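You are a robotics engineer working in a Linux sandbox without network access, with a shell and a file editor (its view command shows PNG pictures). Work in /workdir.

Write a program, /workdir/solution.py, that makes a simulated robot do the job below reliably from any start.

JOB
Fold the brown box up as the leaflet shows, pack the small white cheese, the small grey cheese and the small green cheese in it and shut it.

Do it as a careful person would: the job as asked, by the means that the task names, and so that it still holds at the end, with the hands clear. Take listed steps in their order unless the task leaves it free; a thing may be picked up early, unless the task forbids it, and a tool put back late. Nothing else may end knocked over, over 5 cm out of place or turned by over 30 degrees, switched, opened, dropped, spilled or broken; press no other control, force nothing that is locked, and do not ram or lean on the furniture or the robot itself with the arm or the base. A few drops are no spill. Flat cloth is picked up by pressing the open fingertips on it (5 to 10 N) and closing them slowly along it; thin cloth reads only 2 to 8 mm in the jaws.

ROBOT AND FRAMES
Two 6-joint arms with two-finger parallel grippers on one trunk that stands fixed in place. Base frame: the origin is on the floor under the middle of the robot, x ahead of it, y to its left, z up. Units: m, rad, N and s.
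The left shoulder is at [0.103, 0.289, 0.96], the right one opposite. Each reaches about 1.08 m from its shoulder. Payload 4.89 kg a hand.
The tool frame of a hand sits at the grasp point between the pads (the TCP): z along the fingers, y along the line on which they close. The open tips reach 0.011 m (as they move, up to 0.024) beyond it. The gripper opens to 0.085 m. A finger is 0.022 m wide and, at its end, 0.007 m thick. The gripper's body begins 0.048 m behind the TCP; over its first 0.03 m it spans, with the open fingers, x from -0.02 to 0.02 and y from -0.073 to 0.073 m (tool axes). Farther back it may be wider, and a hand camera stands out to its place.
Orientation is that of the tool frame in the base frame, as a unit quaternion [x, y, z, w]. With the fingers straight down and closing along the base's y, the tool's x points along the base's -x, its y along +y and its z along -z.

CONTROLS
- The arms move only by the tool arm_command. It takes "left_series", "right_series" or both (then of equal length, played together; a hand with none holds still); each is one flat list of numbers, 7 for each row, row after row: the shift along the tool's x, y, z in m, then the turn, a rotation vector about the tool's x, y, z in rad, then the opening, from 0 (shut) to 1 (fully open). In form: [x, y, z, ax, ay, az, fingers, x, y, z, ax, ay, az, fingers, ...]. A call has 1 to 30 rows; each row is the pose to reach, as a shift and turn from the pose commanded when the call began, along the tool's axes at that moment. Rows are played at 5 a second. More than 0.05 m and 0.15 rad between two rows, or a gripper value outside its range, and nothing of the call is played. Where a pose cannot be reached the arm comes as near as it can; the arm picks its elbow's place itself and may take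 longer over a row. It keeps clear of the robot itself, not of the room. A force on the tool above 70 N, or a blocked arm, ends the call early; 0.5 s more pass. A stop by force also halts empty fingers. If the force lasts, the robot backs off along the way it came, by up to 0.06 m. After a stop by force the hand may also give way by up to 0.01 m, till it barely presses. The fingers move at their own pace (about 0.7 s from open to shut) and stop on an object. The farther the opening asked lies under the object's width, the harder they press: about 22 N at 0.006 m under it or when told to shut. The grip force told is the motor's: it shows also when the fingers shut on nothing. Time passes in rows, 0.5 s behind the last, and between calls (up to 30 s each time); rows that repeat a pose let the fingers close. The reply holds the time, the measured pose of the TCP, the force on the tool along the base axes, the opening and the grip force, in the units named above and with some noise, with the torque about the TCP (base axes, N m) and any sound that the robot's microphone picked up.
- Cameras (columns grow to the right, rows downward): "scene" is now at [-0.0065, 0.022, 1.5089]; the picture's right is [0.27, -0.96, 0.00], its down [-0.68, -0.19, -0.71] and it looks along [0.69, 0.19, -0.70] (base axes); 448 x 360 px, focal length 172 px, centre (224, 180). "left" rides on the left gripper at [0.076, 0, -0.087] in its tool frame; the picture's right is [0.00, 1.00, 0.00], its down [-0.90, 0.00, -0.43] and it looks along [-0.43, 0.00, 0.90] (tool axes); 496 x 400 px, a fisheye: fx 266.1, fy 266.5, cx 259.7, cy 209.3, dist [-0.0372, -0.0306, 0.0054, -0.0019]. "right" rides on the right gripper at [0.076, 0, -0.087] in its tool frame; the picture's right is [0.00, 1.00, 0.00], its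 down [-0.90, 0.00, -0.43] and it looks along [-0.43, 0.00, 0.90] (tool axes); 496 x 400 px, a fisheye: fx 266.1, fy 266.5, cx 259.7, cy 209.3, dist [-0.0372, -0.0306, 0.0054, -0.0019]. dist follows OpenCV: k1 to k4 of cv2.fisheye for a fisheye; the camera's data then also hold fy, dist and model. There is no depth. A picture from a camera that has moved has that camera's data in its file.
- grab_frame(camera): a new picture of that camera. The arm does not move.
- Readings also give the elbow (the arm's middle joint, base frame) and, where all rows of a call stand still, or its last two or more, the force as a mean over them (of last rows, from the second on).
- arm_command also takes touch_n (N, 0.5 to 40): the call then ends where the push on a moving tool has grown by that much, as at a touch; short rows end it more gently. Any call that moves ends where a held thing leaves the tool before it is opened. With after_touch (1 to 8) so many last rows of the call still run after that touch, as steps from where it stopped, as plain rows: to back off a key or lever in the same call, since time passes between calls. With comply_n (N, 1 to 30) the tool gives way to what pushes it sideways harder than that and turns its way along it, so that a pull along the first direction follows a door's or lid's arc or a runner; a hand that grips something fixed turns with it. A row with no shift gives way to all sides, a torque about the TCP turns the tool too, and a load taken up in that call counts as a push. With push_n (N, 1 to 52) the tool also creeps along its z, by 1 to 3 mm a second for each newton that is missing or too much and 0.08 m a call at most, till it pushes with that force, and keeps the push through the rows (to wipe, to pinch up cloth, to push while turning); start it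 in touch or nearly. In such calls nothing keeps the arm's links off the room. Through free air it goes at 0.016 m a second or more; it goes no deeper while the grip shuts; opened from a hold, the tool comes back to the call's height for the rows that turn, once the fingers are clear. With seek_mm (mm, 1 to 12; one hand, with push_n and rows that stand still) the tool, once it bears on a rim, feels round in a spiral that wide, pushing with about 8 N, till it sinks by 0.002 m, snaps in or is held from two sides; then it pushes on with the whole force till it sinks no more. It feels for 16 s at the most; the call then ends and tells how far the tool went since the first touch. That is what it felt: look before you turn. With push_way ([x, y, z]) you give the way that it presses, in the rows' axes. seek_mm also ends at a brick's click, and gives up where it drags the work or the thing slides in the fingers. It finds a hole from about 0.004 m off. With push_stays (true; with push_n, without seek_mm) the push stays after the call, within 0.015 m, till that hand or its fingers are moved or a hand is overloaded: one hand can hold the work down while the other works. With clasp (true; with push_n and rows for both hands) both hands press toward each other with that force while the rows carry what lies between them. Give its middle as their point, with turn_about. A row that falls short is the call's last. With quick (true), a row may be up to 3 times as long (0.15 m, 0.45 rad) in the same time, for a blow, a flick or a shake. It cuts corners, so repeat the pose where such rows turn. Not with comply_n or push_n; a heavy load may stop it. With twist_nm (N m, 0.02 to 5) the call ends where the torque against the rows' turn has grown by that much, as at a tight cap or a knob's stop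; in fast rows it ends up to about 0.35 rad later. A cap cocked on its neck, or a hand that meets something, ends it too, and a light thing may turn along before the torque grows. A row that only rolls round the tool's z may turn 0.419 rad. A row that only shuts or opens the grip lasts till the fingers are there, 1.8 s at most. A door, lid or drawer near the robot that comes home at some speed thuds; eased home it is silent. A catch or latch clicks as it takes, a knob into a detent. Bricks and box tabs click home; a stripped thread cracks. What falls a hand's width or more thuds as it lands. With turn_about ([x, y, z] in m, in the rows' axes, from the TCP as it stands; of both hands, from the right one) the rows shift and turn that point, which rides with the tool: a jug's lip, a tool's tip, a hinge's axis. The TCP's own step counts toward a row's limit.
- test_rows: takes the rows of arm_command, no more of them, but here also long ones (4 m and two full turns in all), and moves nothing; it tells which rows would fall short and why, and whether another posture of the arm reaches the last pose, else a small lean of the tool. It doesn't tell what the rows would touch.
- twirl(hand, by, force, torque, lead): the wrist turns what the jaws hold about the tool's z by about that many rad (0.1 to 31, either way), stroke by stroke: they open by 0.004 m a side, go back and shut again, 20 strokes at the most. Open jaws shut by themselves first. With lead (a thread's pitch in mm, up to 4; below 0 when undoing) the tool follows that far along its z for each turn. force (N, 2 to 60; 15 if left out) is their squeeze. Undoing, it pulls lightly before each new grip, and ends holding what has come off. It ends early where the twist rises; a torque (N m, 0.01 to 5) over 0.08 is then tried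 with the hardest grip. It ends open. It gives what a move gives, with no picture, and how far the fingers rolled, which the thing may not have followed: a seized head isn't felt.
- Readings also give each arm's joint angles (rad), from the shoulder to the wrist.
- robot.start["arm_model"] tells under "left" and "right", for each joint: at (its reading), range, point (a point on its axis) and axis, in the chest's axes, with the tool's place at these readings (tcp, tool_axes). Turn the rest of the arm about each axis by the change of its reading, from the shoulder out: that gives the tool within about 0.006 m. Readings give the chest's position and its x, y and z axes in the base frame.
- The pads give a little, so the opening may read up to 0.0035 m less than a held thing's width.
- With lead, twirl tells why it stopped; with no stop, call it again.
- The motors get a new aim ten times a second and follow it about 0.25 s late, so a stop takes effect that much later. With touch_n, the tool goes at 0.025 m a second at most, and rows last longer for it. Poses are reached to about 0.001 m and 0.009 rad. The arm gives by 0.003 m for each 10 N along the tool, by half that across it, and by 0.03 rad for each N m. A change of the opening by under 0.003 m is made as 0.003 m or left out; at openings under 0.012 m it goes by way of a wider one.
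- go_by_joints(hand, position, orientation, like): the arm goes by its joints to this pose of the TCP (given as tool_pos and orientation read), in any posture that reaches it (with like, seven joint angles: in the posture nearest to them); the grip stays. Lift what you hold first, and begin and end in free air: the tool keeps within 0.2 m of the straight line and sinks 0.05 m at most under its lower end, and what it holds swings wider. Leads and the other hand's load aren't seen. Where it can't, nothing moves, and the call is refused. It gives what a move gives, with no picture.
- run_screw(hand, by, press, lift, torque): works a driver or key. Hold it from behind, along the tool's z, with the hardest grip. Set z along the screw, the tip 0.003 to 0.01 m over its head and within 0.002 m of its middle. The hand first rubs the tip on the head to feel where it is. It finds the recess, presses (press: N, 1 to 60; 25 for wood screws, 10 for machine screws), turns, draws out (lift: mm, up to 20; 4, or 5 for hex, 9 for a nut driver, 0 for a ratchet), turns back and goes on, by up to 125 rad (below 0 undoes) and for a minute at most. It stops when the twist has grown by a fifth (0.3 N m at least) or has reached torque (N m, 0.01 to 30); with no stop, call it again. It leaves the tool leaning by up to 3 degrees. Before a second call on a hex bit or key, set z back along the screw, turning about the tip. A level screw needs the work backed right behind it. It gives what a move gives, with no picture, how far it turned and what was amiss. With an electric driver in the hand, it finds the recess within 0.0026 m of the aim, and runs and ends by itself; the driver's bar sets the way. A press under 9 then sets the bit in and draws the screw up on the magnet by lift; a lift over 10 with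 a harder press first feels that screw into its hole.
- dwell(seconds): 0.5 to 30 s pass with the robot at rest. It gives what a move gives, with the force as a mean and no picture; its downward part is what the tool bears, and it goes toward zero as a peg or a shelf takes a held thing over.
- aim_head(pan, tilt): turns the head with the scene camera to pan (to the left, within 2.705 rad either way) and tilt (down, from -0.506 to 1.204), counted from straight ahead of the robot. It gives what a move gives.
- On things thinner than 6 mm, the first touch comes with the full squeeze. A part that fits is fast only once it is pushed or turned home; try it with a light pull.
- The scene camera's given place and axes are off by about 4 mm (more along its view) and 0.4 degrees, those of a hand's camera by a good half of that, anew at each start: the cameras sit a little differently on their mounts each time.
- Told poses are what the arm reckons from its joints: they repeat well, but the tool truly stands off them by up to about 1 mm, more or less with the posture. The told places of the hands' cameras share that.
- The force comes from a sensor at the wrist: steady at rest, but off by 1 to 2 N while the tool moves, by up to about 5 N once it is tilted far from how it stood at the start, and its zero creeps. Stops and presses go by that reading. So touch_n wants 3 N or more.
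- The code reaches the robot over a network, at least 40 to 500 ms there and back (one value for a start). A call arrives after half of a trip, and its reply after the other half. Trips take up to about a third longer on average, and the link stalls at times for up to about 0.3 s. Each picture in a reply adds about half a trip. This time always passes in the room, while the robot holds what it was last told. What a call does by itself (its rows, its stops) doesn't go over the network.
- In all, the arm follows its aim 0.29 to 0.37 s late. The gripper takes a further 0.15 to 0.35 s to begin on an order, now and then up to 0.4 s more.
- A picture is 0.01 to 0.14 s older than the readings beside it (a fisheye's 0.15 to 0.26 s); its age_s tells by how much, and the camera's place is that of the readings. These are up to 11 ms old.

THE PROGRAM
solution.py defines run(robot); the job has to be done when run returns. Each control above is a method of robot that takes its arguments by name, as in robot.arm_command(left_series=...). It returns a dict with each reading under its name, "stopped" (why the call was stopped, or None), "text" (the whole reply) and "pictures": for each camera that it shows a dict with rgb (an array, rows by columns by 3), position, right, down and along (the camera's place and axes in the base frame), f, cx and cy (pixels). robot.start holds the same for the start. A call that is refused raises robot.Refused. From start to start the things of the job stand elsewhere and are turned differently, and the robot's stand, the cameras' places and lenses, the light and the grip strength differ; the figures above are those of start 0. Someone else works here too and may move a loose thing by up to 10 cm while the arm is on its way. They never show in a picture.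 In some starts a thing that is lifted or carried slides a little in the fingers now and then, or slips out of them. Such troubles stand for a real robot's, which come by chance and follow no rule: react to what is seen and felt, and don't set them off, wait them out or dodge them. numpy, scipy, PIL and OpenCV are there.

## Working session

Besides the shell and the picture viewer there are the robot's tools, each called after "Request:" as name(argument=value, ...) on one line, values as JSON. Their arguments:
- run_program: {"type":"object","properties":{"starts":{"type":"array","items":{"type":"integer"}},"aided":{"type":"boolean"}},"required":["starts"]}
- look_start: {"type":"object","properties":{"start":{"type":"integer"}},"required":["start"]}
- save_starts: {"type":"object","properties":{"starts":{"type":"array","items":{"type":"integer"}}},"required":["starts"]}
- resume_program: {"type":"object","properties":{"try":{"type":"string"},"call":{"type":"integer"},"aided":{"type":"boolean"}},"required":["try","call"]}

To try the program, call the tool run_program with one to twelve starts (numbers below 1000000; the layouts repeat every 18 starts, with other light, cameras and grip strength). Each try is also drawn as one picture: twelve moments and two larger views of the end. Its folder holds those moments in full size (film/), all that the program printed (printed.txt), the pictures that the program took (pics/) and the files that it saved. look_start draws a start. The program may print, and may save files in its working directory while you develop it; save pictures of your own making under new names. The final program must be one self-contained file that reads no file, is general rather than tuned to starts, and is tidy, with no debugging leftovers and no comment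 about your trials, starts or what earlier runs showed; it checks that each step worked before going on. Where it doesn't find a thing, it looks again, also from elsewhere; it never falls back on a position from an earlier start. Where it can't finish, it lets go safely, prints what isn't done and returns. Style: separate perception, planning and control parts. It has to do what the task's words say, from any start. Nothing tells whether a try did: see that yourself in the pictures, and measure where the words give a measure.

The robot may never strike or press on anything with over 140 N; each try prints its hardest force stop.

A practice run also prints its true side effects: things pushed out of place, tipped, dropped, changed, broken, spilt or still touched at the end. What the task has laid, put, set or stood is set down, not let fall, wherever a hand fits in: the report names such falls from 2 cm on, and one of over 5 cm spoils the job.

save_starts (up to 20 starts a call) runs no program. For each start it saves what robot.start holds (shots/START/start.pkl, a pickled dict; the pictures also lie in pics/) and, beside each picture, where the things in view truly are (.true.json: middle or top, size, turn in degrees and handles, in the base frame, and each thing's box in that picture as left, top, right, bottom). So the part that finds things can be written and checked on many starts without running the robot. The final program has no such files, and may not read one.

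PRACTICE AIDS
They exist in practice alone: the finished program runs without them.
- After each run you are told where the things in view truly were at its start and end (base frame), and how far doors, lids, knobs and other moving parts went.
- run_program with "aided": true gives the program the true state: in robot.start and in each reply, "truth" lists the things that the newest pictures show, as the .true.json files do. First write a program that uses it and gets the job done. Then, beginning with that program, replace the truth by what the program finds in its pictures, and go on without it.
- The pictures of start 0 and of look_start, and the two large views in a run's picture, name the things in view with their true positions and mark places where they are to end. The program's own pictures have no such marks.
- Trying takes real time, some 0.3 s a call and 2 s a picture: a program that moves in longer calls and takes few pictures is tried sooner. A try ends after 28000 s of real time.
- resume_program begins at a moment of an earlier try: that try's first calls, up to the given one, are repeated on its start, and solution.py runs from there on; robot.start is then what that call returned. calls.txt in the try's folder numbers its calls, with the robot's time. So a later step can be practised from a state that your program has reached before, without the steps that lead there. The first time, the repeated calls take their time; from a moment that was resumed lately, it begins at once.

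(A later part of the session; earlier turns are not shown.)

```bash
cd /workdir && sed -n 900,1350p solution.py
```

```text
    arms.lift(holder, 85)


def fold_ears(arms, box, end, upright, top):
    """Sweep both ears of one end inward, past square, while the other hand holds the base."""
    hand, holder = (box.rear, box.front) if end > 0 else (box.front, box.rear)
    hold = (0, -end * 38), lean(0, -end * 22), (0, -end, 0)
    arms.move({hand: ear_pose(box, NEAR, end, upright, 0, 30, 80), holder: box.pose((*hold[0], 100), *hold[1:])})
    hold_down(arms, box, holder, *hold, 35)
    for side in (NEAR, FAR):
        def ear(*where):
            return ear_pose(box, side, end, upright, *where)

        arms.move({hand: [ear(0, 30, 65), ear(0, 30), *map(ear, (*range(0, 91, 15), *np.linspace(105, top, 5)))]})
        arms.dwell(3)
        arms.move({hand: [*map(ear, (top - 25, top - 50, 70, 50)), ear(50, 0, 60)]})
    arms.lift(holder, 85)


def crease_inner_wall(arms, box, flat):
    """Break the inner wall's crease while the front wall still lies flat. Gives the felt hinge of the front wall."""
    hand = box.front
    hinge = get_behind(arms, hand, Hinge(box, (0, -134.5, 0), TO_FRONT, 50.5), flat, (14, 28, 42, 55))
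    by_edge = [(angle, np.interp(angle, [30, 90], [42, 45]), 10) for angle in range(15, 91, 15)]
    by_face = [(angle, 35) for angle in (100, 115, 130, 145)]
    arms.move({hand: [inner_wall_pose(hinge, *way) for way in by_edge + by_face]})
    arms.dwell(3)
    arms.move({hand: [inner_wall_pose(hinge, *way) for way in ((120, 42), (85, 48), (60, 52), (62, 90))]})
    return hinge.shifted(-53, 0)


def raise_front_wall(arms, hand, hinge, flat):
    """Swing the front wall up with the outer finger. The inner finger comes down between the ears."""
    if flat:
        arms.move({hand: [wall_jaws(hinge, 92, 80, 8, X=0)] * 3 + [
            wall_jaws(hinge, 90, 28, 8, X=0), wall_jaws(hinge, 72, 14, 8, X=0), wall_jaws(hinge, 71, 10, 8),
            wall_jaws(hinge, 70, 1, 8)]})
        arms.move({hand: [wall_jaws(hinge, *52 * ray(angle), 8) for angle in (0, 13, 27)]})
    else:
        arms.move({hand: [wall_jaws(hinge, 62, 100, 8)] * 3 + [wall_jaws(hinge, 60, 25, 8)]})
    arms.move({hand: [front_wall_pose(hinge, angle) for angle in (40, 50, 60, 70, 80, 90)]})


def roll_inner_wall(arms, hand, hinge):
    """Push the inner wall down over the ears with the inner finger, and clamp both walls in the jaws."""
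    arms.move({hand: [wall_jaws(hinge, 1, 48, 38, gap) for gap in (85, 70, 52, 38, 38, 38, 38)]})
    arms.move({hand: [wall_jaws(hinge, *way) for way in (
        (1, 49, 18, 38), (1, 48, 6, 36, 4), (2, 45, 0, 32, 8), (3, 39, 0, 28, 12), (3, 33, 0, 25, 15))]})
    for gap, up in ((22, 28), (15, 24), (8, 22)):
        arms.move({hand: [wall_jaws(hinge, 2, up, 0, gap, 15)] * 4})
    if arms.gap(hand) > 32 or arms.grip_force(hand) < HOLDING_FORCE or hinge.box.local(arms.tip(hand))[2] > 48:
        raise Trouble('the inner wall does not roll over')


def press_wall_top(arms, hinge, hand, clamp):
    """Press the rolled wall down until its tabs click, and once more when the clamping hand has opened."""
    clicks = arms.clicks
    arms.move({hand: [wall_top_pose(hinge, *way) for way in ((95, -80, 10), (72,), (62,))]})
    arms.resync(hand)
    arms.move({hand: wall_top_pose(hinge, 45)}, touch_n=5)
    for force in (25, 40, 50, 52, 52):
        if arms.clicks < clicks + 2:
            arms.stay(hand, 6, push_n=force)
    arms.stay(clamp, 3, gap=30)
    arms.stay(hand, 8, push_n=50)
    arms.lift(hand, 45)
    arms.move({hand: [wall_top_pose(hinge, 95, -80, 10), wall_top_pose(hinge, 110, -140, 10)]})


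def roll_front(arms, box, angles):
    """Raise the front wall, roll the inner wall over the ears and press its tabs into their slots."""
    hand, holder = box.front, box.rear
    hinge = Hinge(box, (0, FRONT_CREASE, 0), TO_FRONT, 58)
    hold = (0, 40), lean(0, 22), TO_LID
    arms.move({hand: hinge.pose(110, 100), holder: box.pose((*hold[0], 100), *hold[1:])})
    hold_down(arms, box, holder, *hold, 35)
    if angles.get('inner wall', 0) < 50:
        hinge = crease_inner_wall(arms, box, not angles.get('inner wall'))
    raise_front_wall(arms, hand, hinge, angles.get('front wall', 0) < 20)
    roll_inner_wall(arms, hand, hinge)
    arms.lift(holder, 85)
    press_wall_top(arms, hinge, holder, hand)
    arms.lift(hand, 85)


def lid_hold(side):
    """Where and how the front hand holds the flat lid down, away from the wing on this side."""
    return ((42, 195), lean(14, -28), TO_FRONT) if side == FAR else ((-38, 195), lean(8, -34), TO_FRONT)


def raise_lid_edge(arms, box, hinge, hold, flat, top, tilt, seconds):
    arms.move({box.rear: hinge.pose(hinge.length + 30, 120), box.front: box.pose((hold[0][0], 60, 130), *hold[1:])})
    hold_down(arms, box, box.front, *hold, 40)
    raise_panel(arms, box.rear, hinge, flat, top, 28, tilt, seconds)
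    arms.lift(box.front, 85)


def raise_wing(arms, box, side, flat):
    hinge = Hinge(box, (side * WING_CREASE, 205, 0), (side, 0, 0), WING_EDGE - WING_CREASE)
    raise_lid_edge(arms, box, hinge, lid_hold(side), flat, 153, 8 if side == FAR else 15, 4)


def raise_flap(arms, box, flat):
    """Crease the flap only lightly: its spring against the front wall is what keeps the lid shut."""
    hinge = Hinge(box, (-25, FLAP_CREASE, 0), TO_LID, LID_END - FLAP_CREASE, TO_LID)
    raise_lid_edge(arms, box, hinge, lid_hold(NEAR), flat, 102, 10, 0)


def raise_back(arms, box, flat):
    """Swing back wall and lid up, first by the flap and then by the lid, while the front wall is held."""
    hand, hinge = box.rear, Hinge(box, (0, BACK_CREASE, 0), TO_LID, 0, TO_LID)

    def swing(radius, angle):
        return hinge.pose(*radius * ray(angle), np.interp(angle, [50, 90], [45, 15]))

    arms.move({box.front: [box.pose((0, -78, up), gap=30) for up in (95, 27)], hand: hinge.pose(255, 110, 35)})
    arms.stay(box.front, 4, gap=5)
    if arms.grip_force(box.front) < 5:
        raise Trouble('the front wall is not in the jaws')
    if flat:
        arms.move({hand: [hinge.pose(250, 22, 35), hinge.pose(232, 15, 35)] + [
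            hinge.pose(*radius * ray(angle), 35) for radius, angle in
            ((215, 4), (215, 10), (214, 18), (213, 26), (212, 34), (210, 42), (208, 51), (206, 60))]})
        arms.move({hand: [swing(*way) for way in ((210, 48), (214, 36), (218, 24))]})
    arms.move({hand: [swing(230, 14)] + [swing(172, angle) for angle in (14, 26, 38, 50, 62)] + [swing(126, 59)]
               + [swing(88, angle) for angle in (54, 66, 78, 90, 102)]})
    arms.dwell(3)
    arms.move({hand: [swing(*way) for way in ((88, 80), (88, 60), (130, 45), (230, 30))]})
    arms.stay(box.front, 3, gap=40)
    arms.lift(box.front, 85)


def shut_lid(arms, box):
    """Swing the lid over, guide its flap in behind the front wall and press it home."""
    front, rear = box.front, box.rear
    arms.move({front: front_jaws(box, -100, 110), rear: [rear_jaws(box, (320, up), 45) for up in (190, 100)]})
    arms.move({front: [front_jaws(box, -100, 32), front_jaws(box, -83, 32)], rear: lid_pusher(box, 174, 30)})
    arms.move({rear: [lid_pusher(box, *way) for way in ((165, 50), (150, 62), (126, 68), (124, 80), (123, 92))]})
    arms.move({rear: [rear_jaws(box, on_lid(angle, 76), 35) for angle in (110, 125, 140)]
               + [lid_straddle(box, 153, 9), lid_straddle(box, 155)]})
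    arms.move({front: [front_jaws(box, -125, 40), front_jaws(box, -125, 105), flap_guide(box, 155, 50, 33, -8)]})
    for lid, *flap in ((157, 58, 33, 0), (160, 72, 25, 1), (160, 90, 15, 2), (160, 104, 10, 3), (165, 100, 10, 3),
                       (168.5, 96, 10, 3)):
        arms.move({front: flap_guide(box, lid, *flap), rear: lid_straddle(box, lid - 1)})
    arms.move({rear: [lid_straddle(box, angle) for angle in (171, 172.5, 174)]})
    arms.move({front: [front_jaws(box, -80, 60, 10), front_jaws(box, -100, 70, 10)]})
    arms.move({rear: [lid_straddle(box, angle) for angle in (176, 178, 180, 182)]})
    arms.dwell(6)
    arms.move({rear: [lid_straddle(box, *way) for way in ((181, 5), (176, 6), (170, 8))]})
    arms.lift(rear, 160)


def grip_cheese(arms, hand, place, side, tilt):
    """Close the jaws on a cheese a little further each time, just enough to carry it. True if they hold it."""
    arms.move({hand: cheese_pose(place, side, tilt, 22, 76)})
    if arms.move({hand: cheese_pose(place, side, tilt, 3.5, 76)}, touch_n=4):
        return False
    arms.stay(hand, 3, gap=58)
    for gap in (51, 50, 49, 48):
        arms.stay(hand, 3, gap=gap + 3.5)
        arms.stay(hand, 3, gap=gap)
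        if arms.grip_force(hand) > 1.5 * HOLDING_FORCE:
            return True
    return False


def carry_cheese(arms, hand, source, target, tilt, over_wall):
    """Carry the held cheese low, lift it over the box's wall if there is one, and set it down.

    source and target are each a place and the side that the hand leans to there.
    """
    def pose(place, side, up):
        return cheese_pose(place, side, tilt, up, arms.aim[hand][2])

    way = [pose(*source, 28), pose(*target, 28)]
    if over_wall:
        offset = source[0] - target[0]
        outside = target[0] + unit(offset) * min(0.2, np.linalg.norm(offset)), target[1]
        way[1:] = pose(*outside, 28), pose(*outside, 62), pose(*target, 62)
    arms.move({hand: way})
    if arms.grip_force(hand) < HOLDING_FORCE / 2:
        raise Trouble('the cheese slipped out of the jaws')
    arms.move({hand: pose(*target, 22)})
    arms.set_down(hand)
    arms.stay(hand, 3, gap=63)
    arms.lift(hand, 80)

# ---------------------------------------------------------------- the job

TRIES = 4
SURVEY_STATIONS = ((0.66, 0.2), (0.80, 0.17), (0.72, 0.36), (0.80, 0.30), (0.70, 0.13))
ALL_ROUND = (TO_LID, TO_FRONT, TO_ROBOT)
LOCKED = {'front wall': 90, 'wall top': 80, 'inner wall': 100, 'near side': 88, 'far side': 88,
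          'near front ear': 90, 'far front ear': 90}
SHUT = {'back wall': 88, 'lid': 92, 'flap': 88}


class Job:
    """Keeps what is known of the box and the cheeses, and does each step until it is seen to have worked."""

    def __init__(self, robot):
        self.robot, self.arms = robot, Arms(robot)
        self.mounts = {hand: np.zeros(6) for hand in HANDS}
        self.table = self.box = None
        self.views, self.clutter = [], []
        self.angles, self.cheeses, self.packed, self.missed = {}, {}, {}, []

    def look(self, poses):
        self.arms.move({hand: [pose] * 4 for hand, pose in poses.items()})
        self.views = [View(hand, self.robot.grab_frame(camera=hand)['pictures'][hand], self.mounts[hand], self.table)
                      for hand in poses]
        return self.views

    def attempt(self, action, *arguments):
        """Do an action. If it goes wrong, say so and take the hands away."""
        try:
            action(*arguments)
            return True
        except (Trouble, self.robot.Refused) as trouble:
            print(f'Setback: {trouble}.')
            self.let_go()
            return False

    def let_go(self):
        """Back both hands off. One that is blocked tries again when the other has gone."""
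        for hand in [hand for hand in HANDS if not self.arms.withdraw(hand)]:
            if not self.arms.withdraw(hand):
                print(f'The {hand} hand cannot back off.')

    def find_things(self):
        views = self.look(survey_poses(*SURVEY_STATIONS[0]))
        self.table = Table(views)
        for view in views:
            view.table = self.table
        views = views + self.look(survey_poses(*SURVEY_STATIONS[1]))
        box = search_box(views, frame_at((self.table.front + 0.2, -0.1)), {}, 320, 180)
        self.box = Frame(box.x, box.y, box.heading)
        self.locate_box(cameras=ALL_ROUND)
        self.spot_cheeses(views)
        self.find_cheeses()
        covered = covered_places(views)
        self.clutter = covered[(room(covered, [self.box], SLIDING_AREA) > 10)
                               & apart(covered, self.cheeses.values(), 0.06)]

    def missing_cheeses(self):
        return [kind for kind in CHEESES if kind not in self.cheeses and kind not in self.packed]

    def spot_cheeses(self, views, doubtful=False):
        for kind in self.missing_cheeses():
            place = find_cheese(views, kind, np.array([self.table.front + 0.25, 0]), 600,
                                [*self.cheeses.values(), *self.packed.values()], self.missed, doubtful)
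            if place is not None:
                self.cheeses[kind] = place

    def find_cheeses(self):
        """Look from one place after another for each cheese; a doubtful sighting counts only if there is no other."""
        views = []
        for station in SURVEY_STATIONS:
            if self.missing_cheeses():
                views += self.look(survey_poses(*station))
                self.spot_cheeses(self.views)
        self.spot_cheeses(views, doubtful=True)
        if self.missing_cheeses():
            raise Trouble(f'no {" or ".join(self.missing_cheeses())} cheese is to be seen')

    def locate_box(self, unsure=(), cameras=(TO_ROBOT,)):
        """Fit the box's pose anew, leaving out the panels whose angles are unsure.

        Seen with the cameras on several sides of the hands, the box also corrects the cameras' mounts.
        """
        square = LOCKED if self.angles.get('front wall') == 90 else ()
        panels = [name for name in PANELS if name not in unsure and (name in square or not self.angles.get(name))]
        lid_in_way = self.angles.get('back wall', 0) > 20 and self.angles.get('lid', 0) < 70
        hands = (self.box.front,) if lid_in_way else (self.box.front, self.box.rear)
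        for swing in (30, 60, 180, 180):
            views = [view for camera in cameras
                     for view in self.look({hand: inspection_pose(self.box, hand, camera) for hand in hands})]
            box = fit_box(views, self.box, self.angles, panels, calibrate=len(cameras) > 1)
            if box is not None:
                self.box = box
                return
            self.box = search_box(views, self.box, self.angles, 160, swing)
        raise Trouble('the box is not to be seen')

    def pick_cheese(self, hand, kind, tilt):
        """Look at a cheese from close by and grip it. Gives its place and the side that it is held from."""
        expected = self.cheeses.pop(kind)
        others = [*self.cheeses.values(), *self.packed.values()]
        views = self.look({hand: cheese_pose(expected, grip_side(hand, expected, others), tilt, 88, OPEN)})
        place = find_cheese(views, kind, expected, 130, others)
        if place is None:
            self.missed.append(expected)
            raise Trouble(f'the {kind} cheese is not where it was seen')
        if np.linalg.norm(place - expected) > 0.03:
            self.cheeses[kind] = place
            raise Trouble(f'the {kind} cheese has moved')
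        side = grip_side(hand, place, others)
        if not grip_cheese(self.arms, hand, place, side, tilt):
            self.missed.append(place)
            raise Trouble(f'the jaws missed the {kind} cheese')
        return place, side

    def shift_cheese(self, kind, hand, target):
        idle = HANDS[hand == HANDS[0]]
        tilt = grip_tilt(hand, self.cheeses[kind], target)
        self.arms.move({idle: parking_pose(idle)})
        source = self.pick_cheese(hand, kind, tilt)
        carry_cheese(self.arms, hand, source, (target, grip_side(hand, target, self.cheeses.values())), tilt, False)
        self.cheeses[kind] = target

    def make_room(self, goal, within=np.inf):
        """Shift the cheeses out of the blank's way, and to within a reach of the hand that packs."""
        for _ in range(3 * TRIES):
            self.find_cheeses()
            shift = next_shift(self.cheeses, self.box, goal, self.table, self.clutter, within)
            if shift is None:
                return
            self.attempt(self.shift_cheese, *shift)
        raise Trouble('the cheeses cannot be moved out of the way')

    def lay_out(self):
        """Bring the flat blank to the place where it is folded."""
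        goal = work_place(self.box, self.table)
        for _ in range(TRIES):
            self.make_room(goal)
            seen = self.box
            self.locate_box()
            if np.linalg.norm(self.box.origin - seen.origin) > 0.02:
                continue
            if self.attempt(slide_blank, self.arms, self.box, goal):
                self.box = goal
            self.locate_box(cameras=ALL_ROUND)
            if np.linalg.norm(self.box.origin - goal.origin) < 0.01 and abs(self.box.turn_to(goal)) < 0.05:
                return self.make_room(self.box, EASY_REACH)
        raise Trouble('the blank cannot be slid into place')

    def crease_angle(self, name):
        states = sorted(range(0, 101, 5), key=lambda angle: abs(angle - self.angles[name]))
        return likeliest(self.views, self.box, self.angles, [{name: angle} for angle in states])[name]

    def fold(self, action, expected, least, camera=TO_ROBOT):
        """Repeat an action until the creases named in least are seen to stand at those angles or more."""
        for _ in range(TRIES):
            self.attempt(action)
            self.angles.update(expected)
            self.locate_box(expected, (camera,))
            seen = {name: self.crease_angle(name) for name in least}
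            if all(seen[name] >= least[name] for name in least):
                return
            self.angles.update(seen)
        raise Trouble(f'the {" or ".join(least)} does not stay folded')

    def is_flat(self, name):
        return self.angles.get(name, 0) < 30

    def fold_sides(self):
        for side in (FAR, NEAR):
            name = f'{NAMES[side]} side'
            ears = {f'{NAMES[side]} {end} ear': -9 for end in ('front', 'back')}
            self.fold(lambda: raise_side(self.arms, self.box, side, self.is_flat(name)), {name: 82, **ears}, {name: 70})

    def fold_front_ears(self):
        ears = ('near front ear', 'far front ear')
        self.fold(lambda: fold_ears(self.arms, self.box, -1, 81, 150), dict.fromkeys(ears, 84), dict.fromkeys(ears, 55))

    def lock_front(self):
        loose = {name: self.angles.get(name, 0) for name in LOCKED}
        outcomes = [LOCKED, loose] + [
            {**loose, 'front wall': wall, 'wall top': top, 'inner wall': inner}
            for wall, top, inner in ((0, 0, 30), (0, 5, 70), (25, 8, 70), (48, 8, 70), (50, 40, 70), (65, 30, 70))]
        clicks = self.arms.clicks
        for _ in range(TRIES):
            self.attempt(roll_front, self.arms, self.box, self.angles)
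            self.angles.update(LOCKED)
            self.locate_box(unsure=LOCKED)
            self.angles.update(likeliest(self.views, self.box, self.angles, outcomes))
            if self.angles['front wall'] == 90 and self.arms.clicks > clicks:
                return
        raise Trouble('the front wall does not lock')

    def fold_back_ears(self):
        ears = ('near back ear', 'far back ear')
        self.fold(lambda: fold_ears(self.arms, self.box, 1, 89, 164), dict.fromkeys(ears, 93),
                  dict.fromkeys(ears, 55), TO_FRONT)

    def crease_lid(self):
        for side in (FAR, NEAR):
            name = f'{NAMES[side]} wing'
            self.fold(lambda: raise_wing(self.arms, self.box, side, self.is_flat(name)), {name: 86}, {name: 70})
        self.fold(lambda: raise_flap(self.arms, self.box, self.is_flat('flap')), {'flap': 48}, {'flap': 30})

    def fold_back(self):
        self.fold(lambda: raise_back(self.arms, self.box, self.is_flat('back wall')),
                  {'back wall': 47, 'lid': 8}, {'back wall': 30})

    def pack_cheese(self, kind):
        hand = self.box.front
        tilt = grip_tilt(hand, self.cheeses[kind])
        target = box_spot(self.box, self.packed.values())
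        carry_cheese(self.arms, hand, self.pick_cheese(hand, kind, tilt), target, tilt, True)

    def pack(self):
        for kind in CHEESES:
            for _ in range(2 * TRIES):
                self.find_cheeses()
                self.attempt(self.pack_cheese, kind)
                self.locate_box()
                place = find_cheese(self.views, kind, self.box.origin[:2], 80, self.packed.values())
                if place is not None and in_box(place, self.box):
                    self.cheeses.pop(kind, None)
                    self.packed[kind] = place
                    break
            else:
                raise Trouble(f'the {kind} cheese is not in the box')

    def shut(self):
        outcomes = [SHUT, {**SHUT, 'lid': 84}, {**SHUT, 'lid': 75}] + [
            {'back wall': wall, 'lid': lid, 'flap': 50} for wall, lid in ((45, 20), (45, 50), (70, 60))]
        for _ in range(TRIES):
            self.attempt(shut_lid, self.arms, self.box)
            self.angles.update(SHUT)
            self.locate_box(unsure=SHUT)
            self.box = fit_box(self.views, self.box, self.angles, ['base', *LOCKED, *SHUT]) or self.box
            outcome = likeliest(self.views, self.box, self.angles, outcomes)
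            if outcome is SHUT:
                return
            self.angles.update(outcome)
        raise Trouble('the lid does not stay shut')

    def steps(self):
        return (('find the box and the cheeses', self.find_things), ('lay the blank out', self.lay_out),
                ('raise the sides', self.fold_sides), ('fold the front ears in', self.fold_front_ears),
                ('roll and lock the front wall', self.lock_front), ('fold the back ears in', self.fold_back_ears),
                ('crease the wings and the flap', self.crease_lid), ('raise the back wall', self.fold_back),
                ('pack the cheeses', self.pack), ('shut the box', self.shut))


def run(robot):
    job = Job(robot)
    steps = job.steps()
    for index, (_, step) in enumerate(steps):
        try:
            step()
        except Exception as trouble:
            job.let_go()
            print(f'Stopped: {trouble}. Not done:', '; '.join(name for name, _ in steps[index:]))
            return
    print('The box is folded, packed and shut.')
```

```bash
cd /workdir && cat tools/build.py && tail -c 200 src/4_control.py | cat -A | tail -4 && head -3 src/5_job.py; python3 -m pyflakes solution.py 2>&1 | head
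```

```text
"""build.py final | dev [last] [run first]"""
import sys,glob,base64,pickle
src=''.join(open(f).read() for f in sorted(glob.glob('/workdir/src/*.py')))
if sys.argv[1]=='dev':
    cfg={'last':int(sys.argv[2]) if len(sys.argv)>2 else 9}
    if len(sys.argv)>3:
        run=sorted(glob.glob(f'/workdir/runs/{sys.argv[3]}*'))[-1]; b=open(glob.glob(f'{run}/**/state{sys.argv[4]}.pkl',recursive=True)[0],'rb').read()
        cfg.update(first=int(sys.argv[4]),state=base64.b64encode(b).decode(),call=pickle.loads(b)['call']); print('resume',run,'call',cfg['call'])
    src+=open('/workdir/dev/spy.py').read()+f'CFG={cfg!r}\n'
open('/workdir/solution.py','w').write(src); compile(src,'solution.py','exec'); print(src.count('\n'),'lines')
    arms.set_down(hand)$
    arms.stay(hand, 3, gap=63)$
    arms.lift(hand, 80)$
$
# ---------------------------------------------------------------- the job

TRIES = 4
python3.13: No module named pyflakes
```

```bash
cd /workdir; ls; ls start0/pics
```

```text
dev
mk
pics
runs
shots
solution.py
src
start0
tools
view
000_left.json
000_left.png
000_right.json
000_right.png
000_scene.json
000_scene.png
```

```bash
cd /workdir && echo "" >> src/4_control.py && python3 tools/build.py final && python3 - <<'E'
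import ast,re
s=open('solution.py').read()
t=ast.parse(s)
names=[]
for n in t.body:
    if isinstance(n,(ast.FunctionDef,ast.ClassDef)):
        names.append(n.name)
        if isinstance(n,ast.ClassDef):
            names+= [m.name for m in n.body if isinstance(m,ast.FunctionDef)]
    elif isinstance(n,ast.Assign):
        for tg in n.targets:
            names+=[x.id for x in ast.walk(tg) if isinstance(x,ast.Name)]
for n in names:
    if len(re.findall(r'\b'+n+r'\b',s))<2: print('unused',n)
print(max(map(len,s.splitlines())))
for m in re.finditer(r'\n+# -----',s): print(repr(m.group()))
E
```

```text
1348 lines
120
'\n\n# -----'
'\n\n\n# -----'
'\n\n\n# -----'
'\n\n\n# -----'
'\n\n\n# -----'
```

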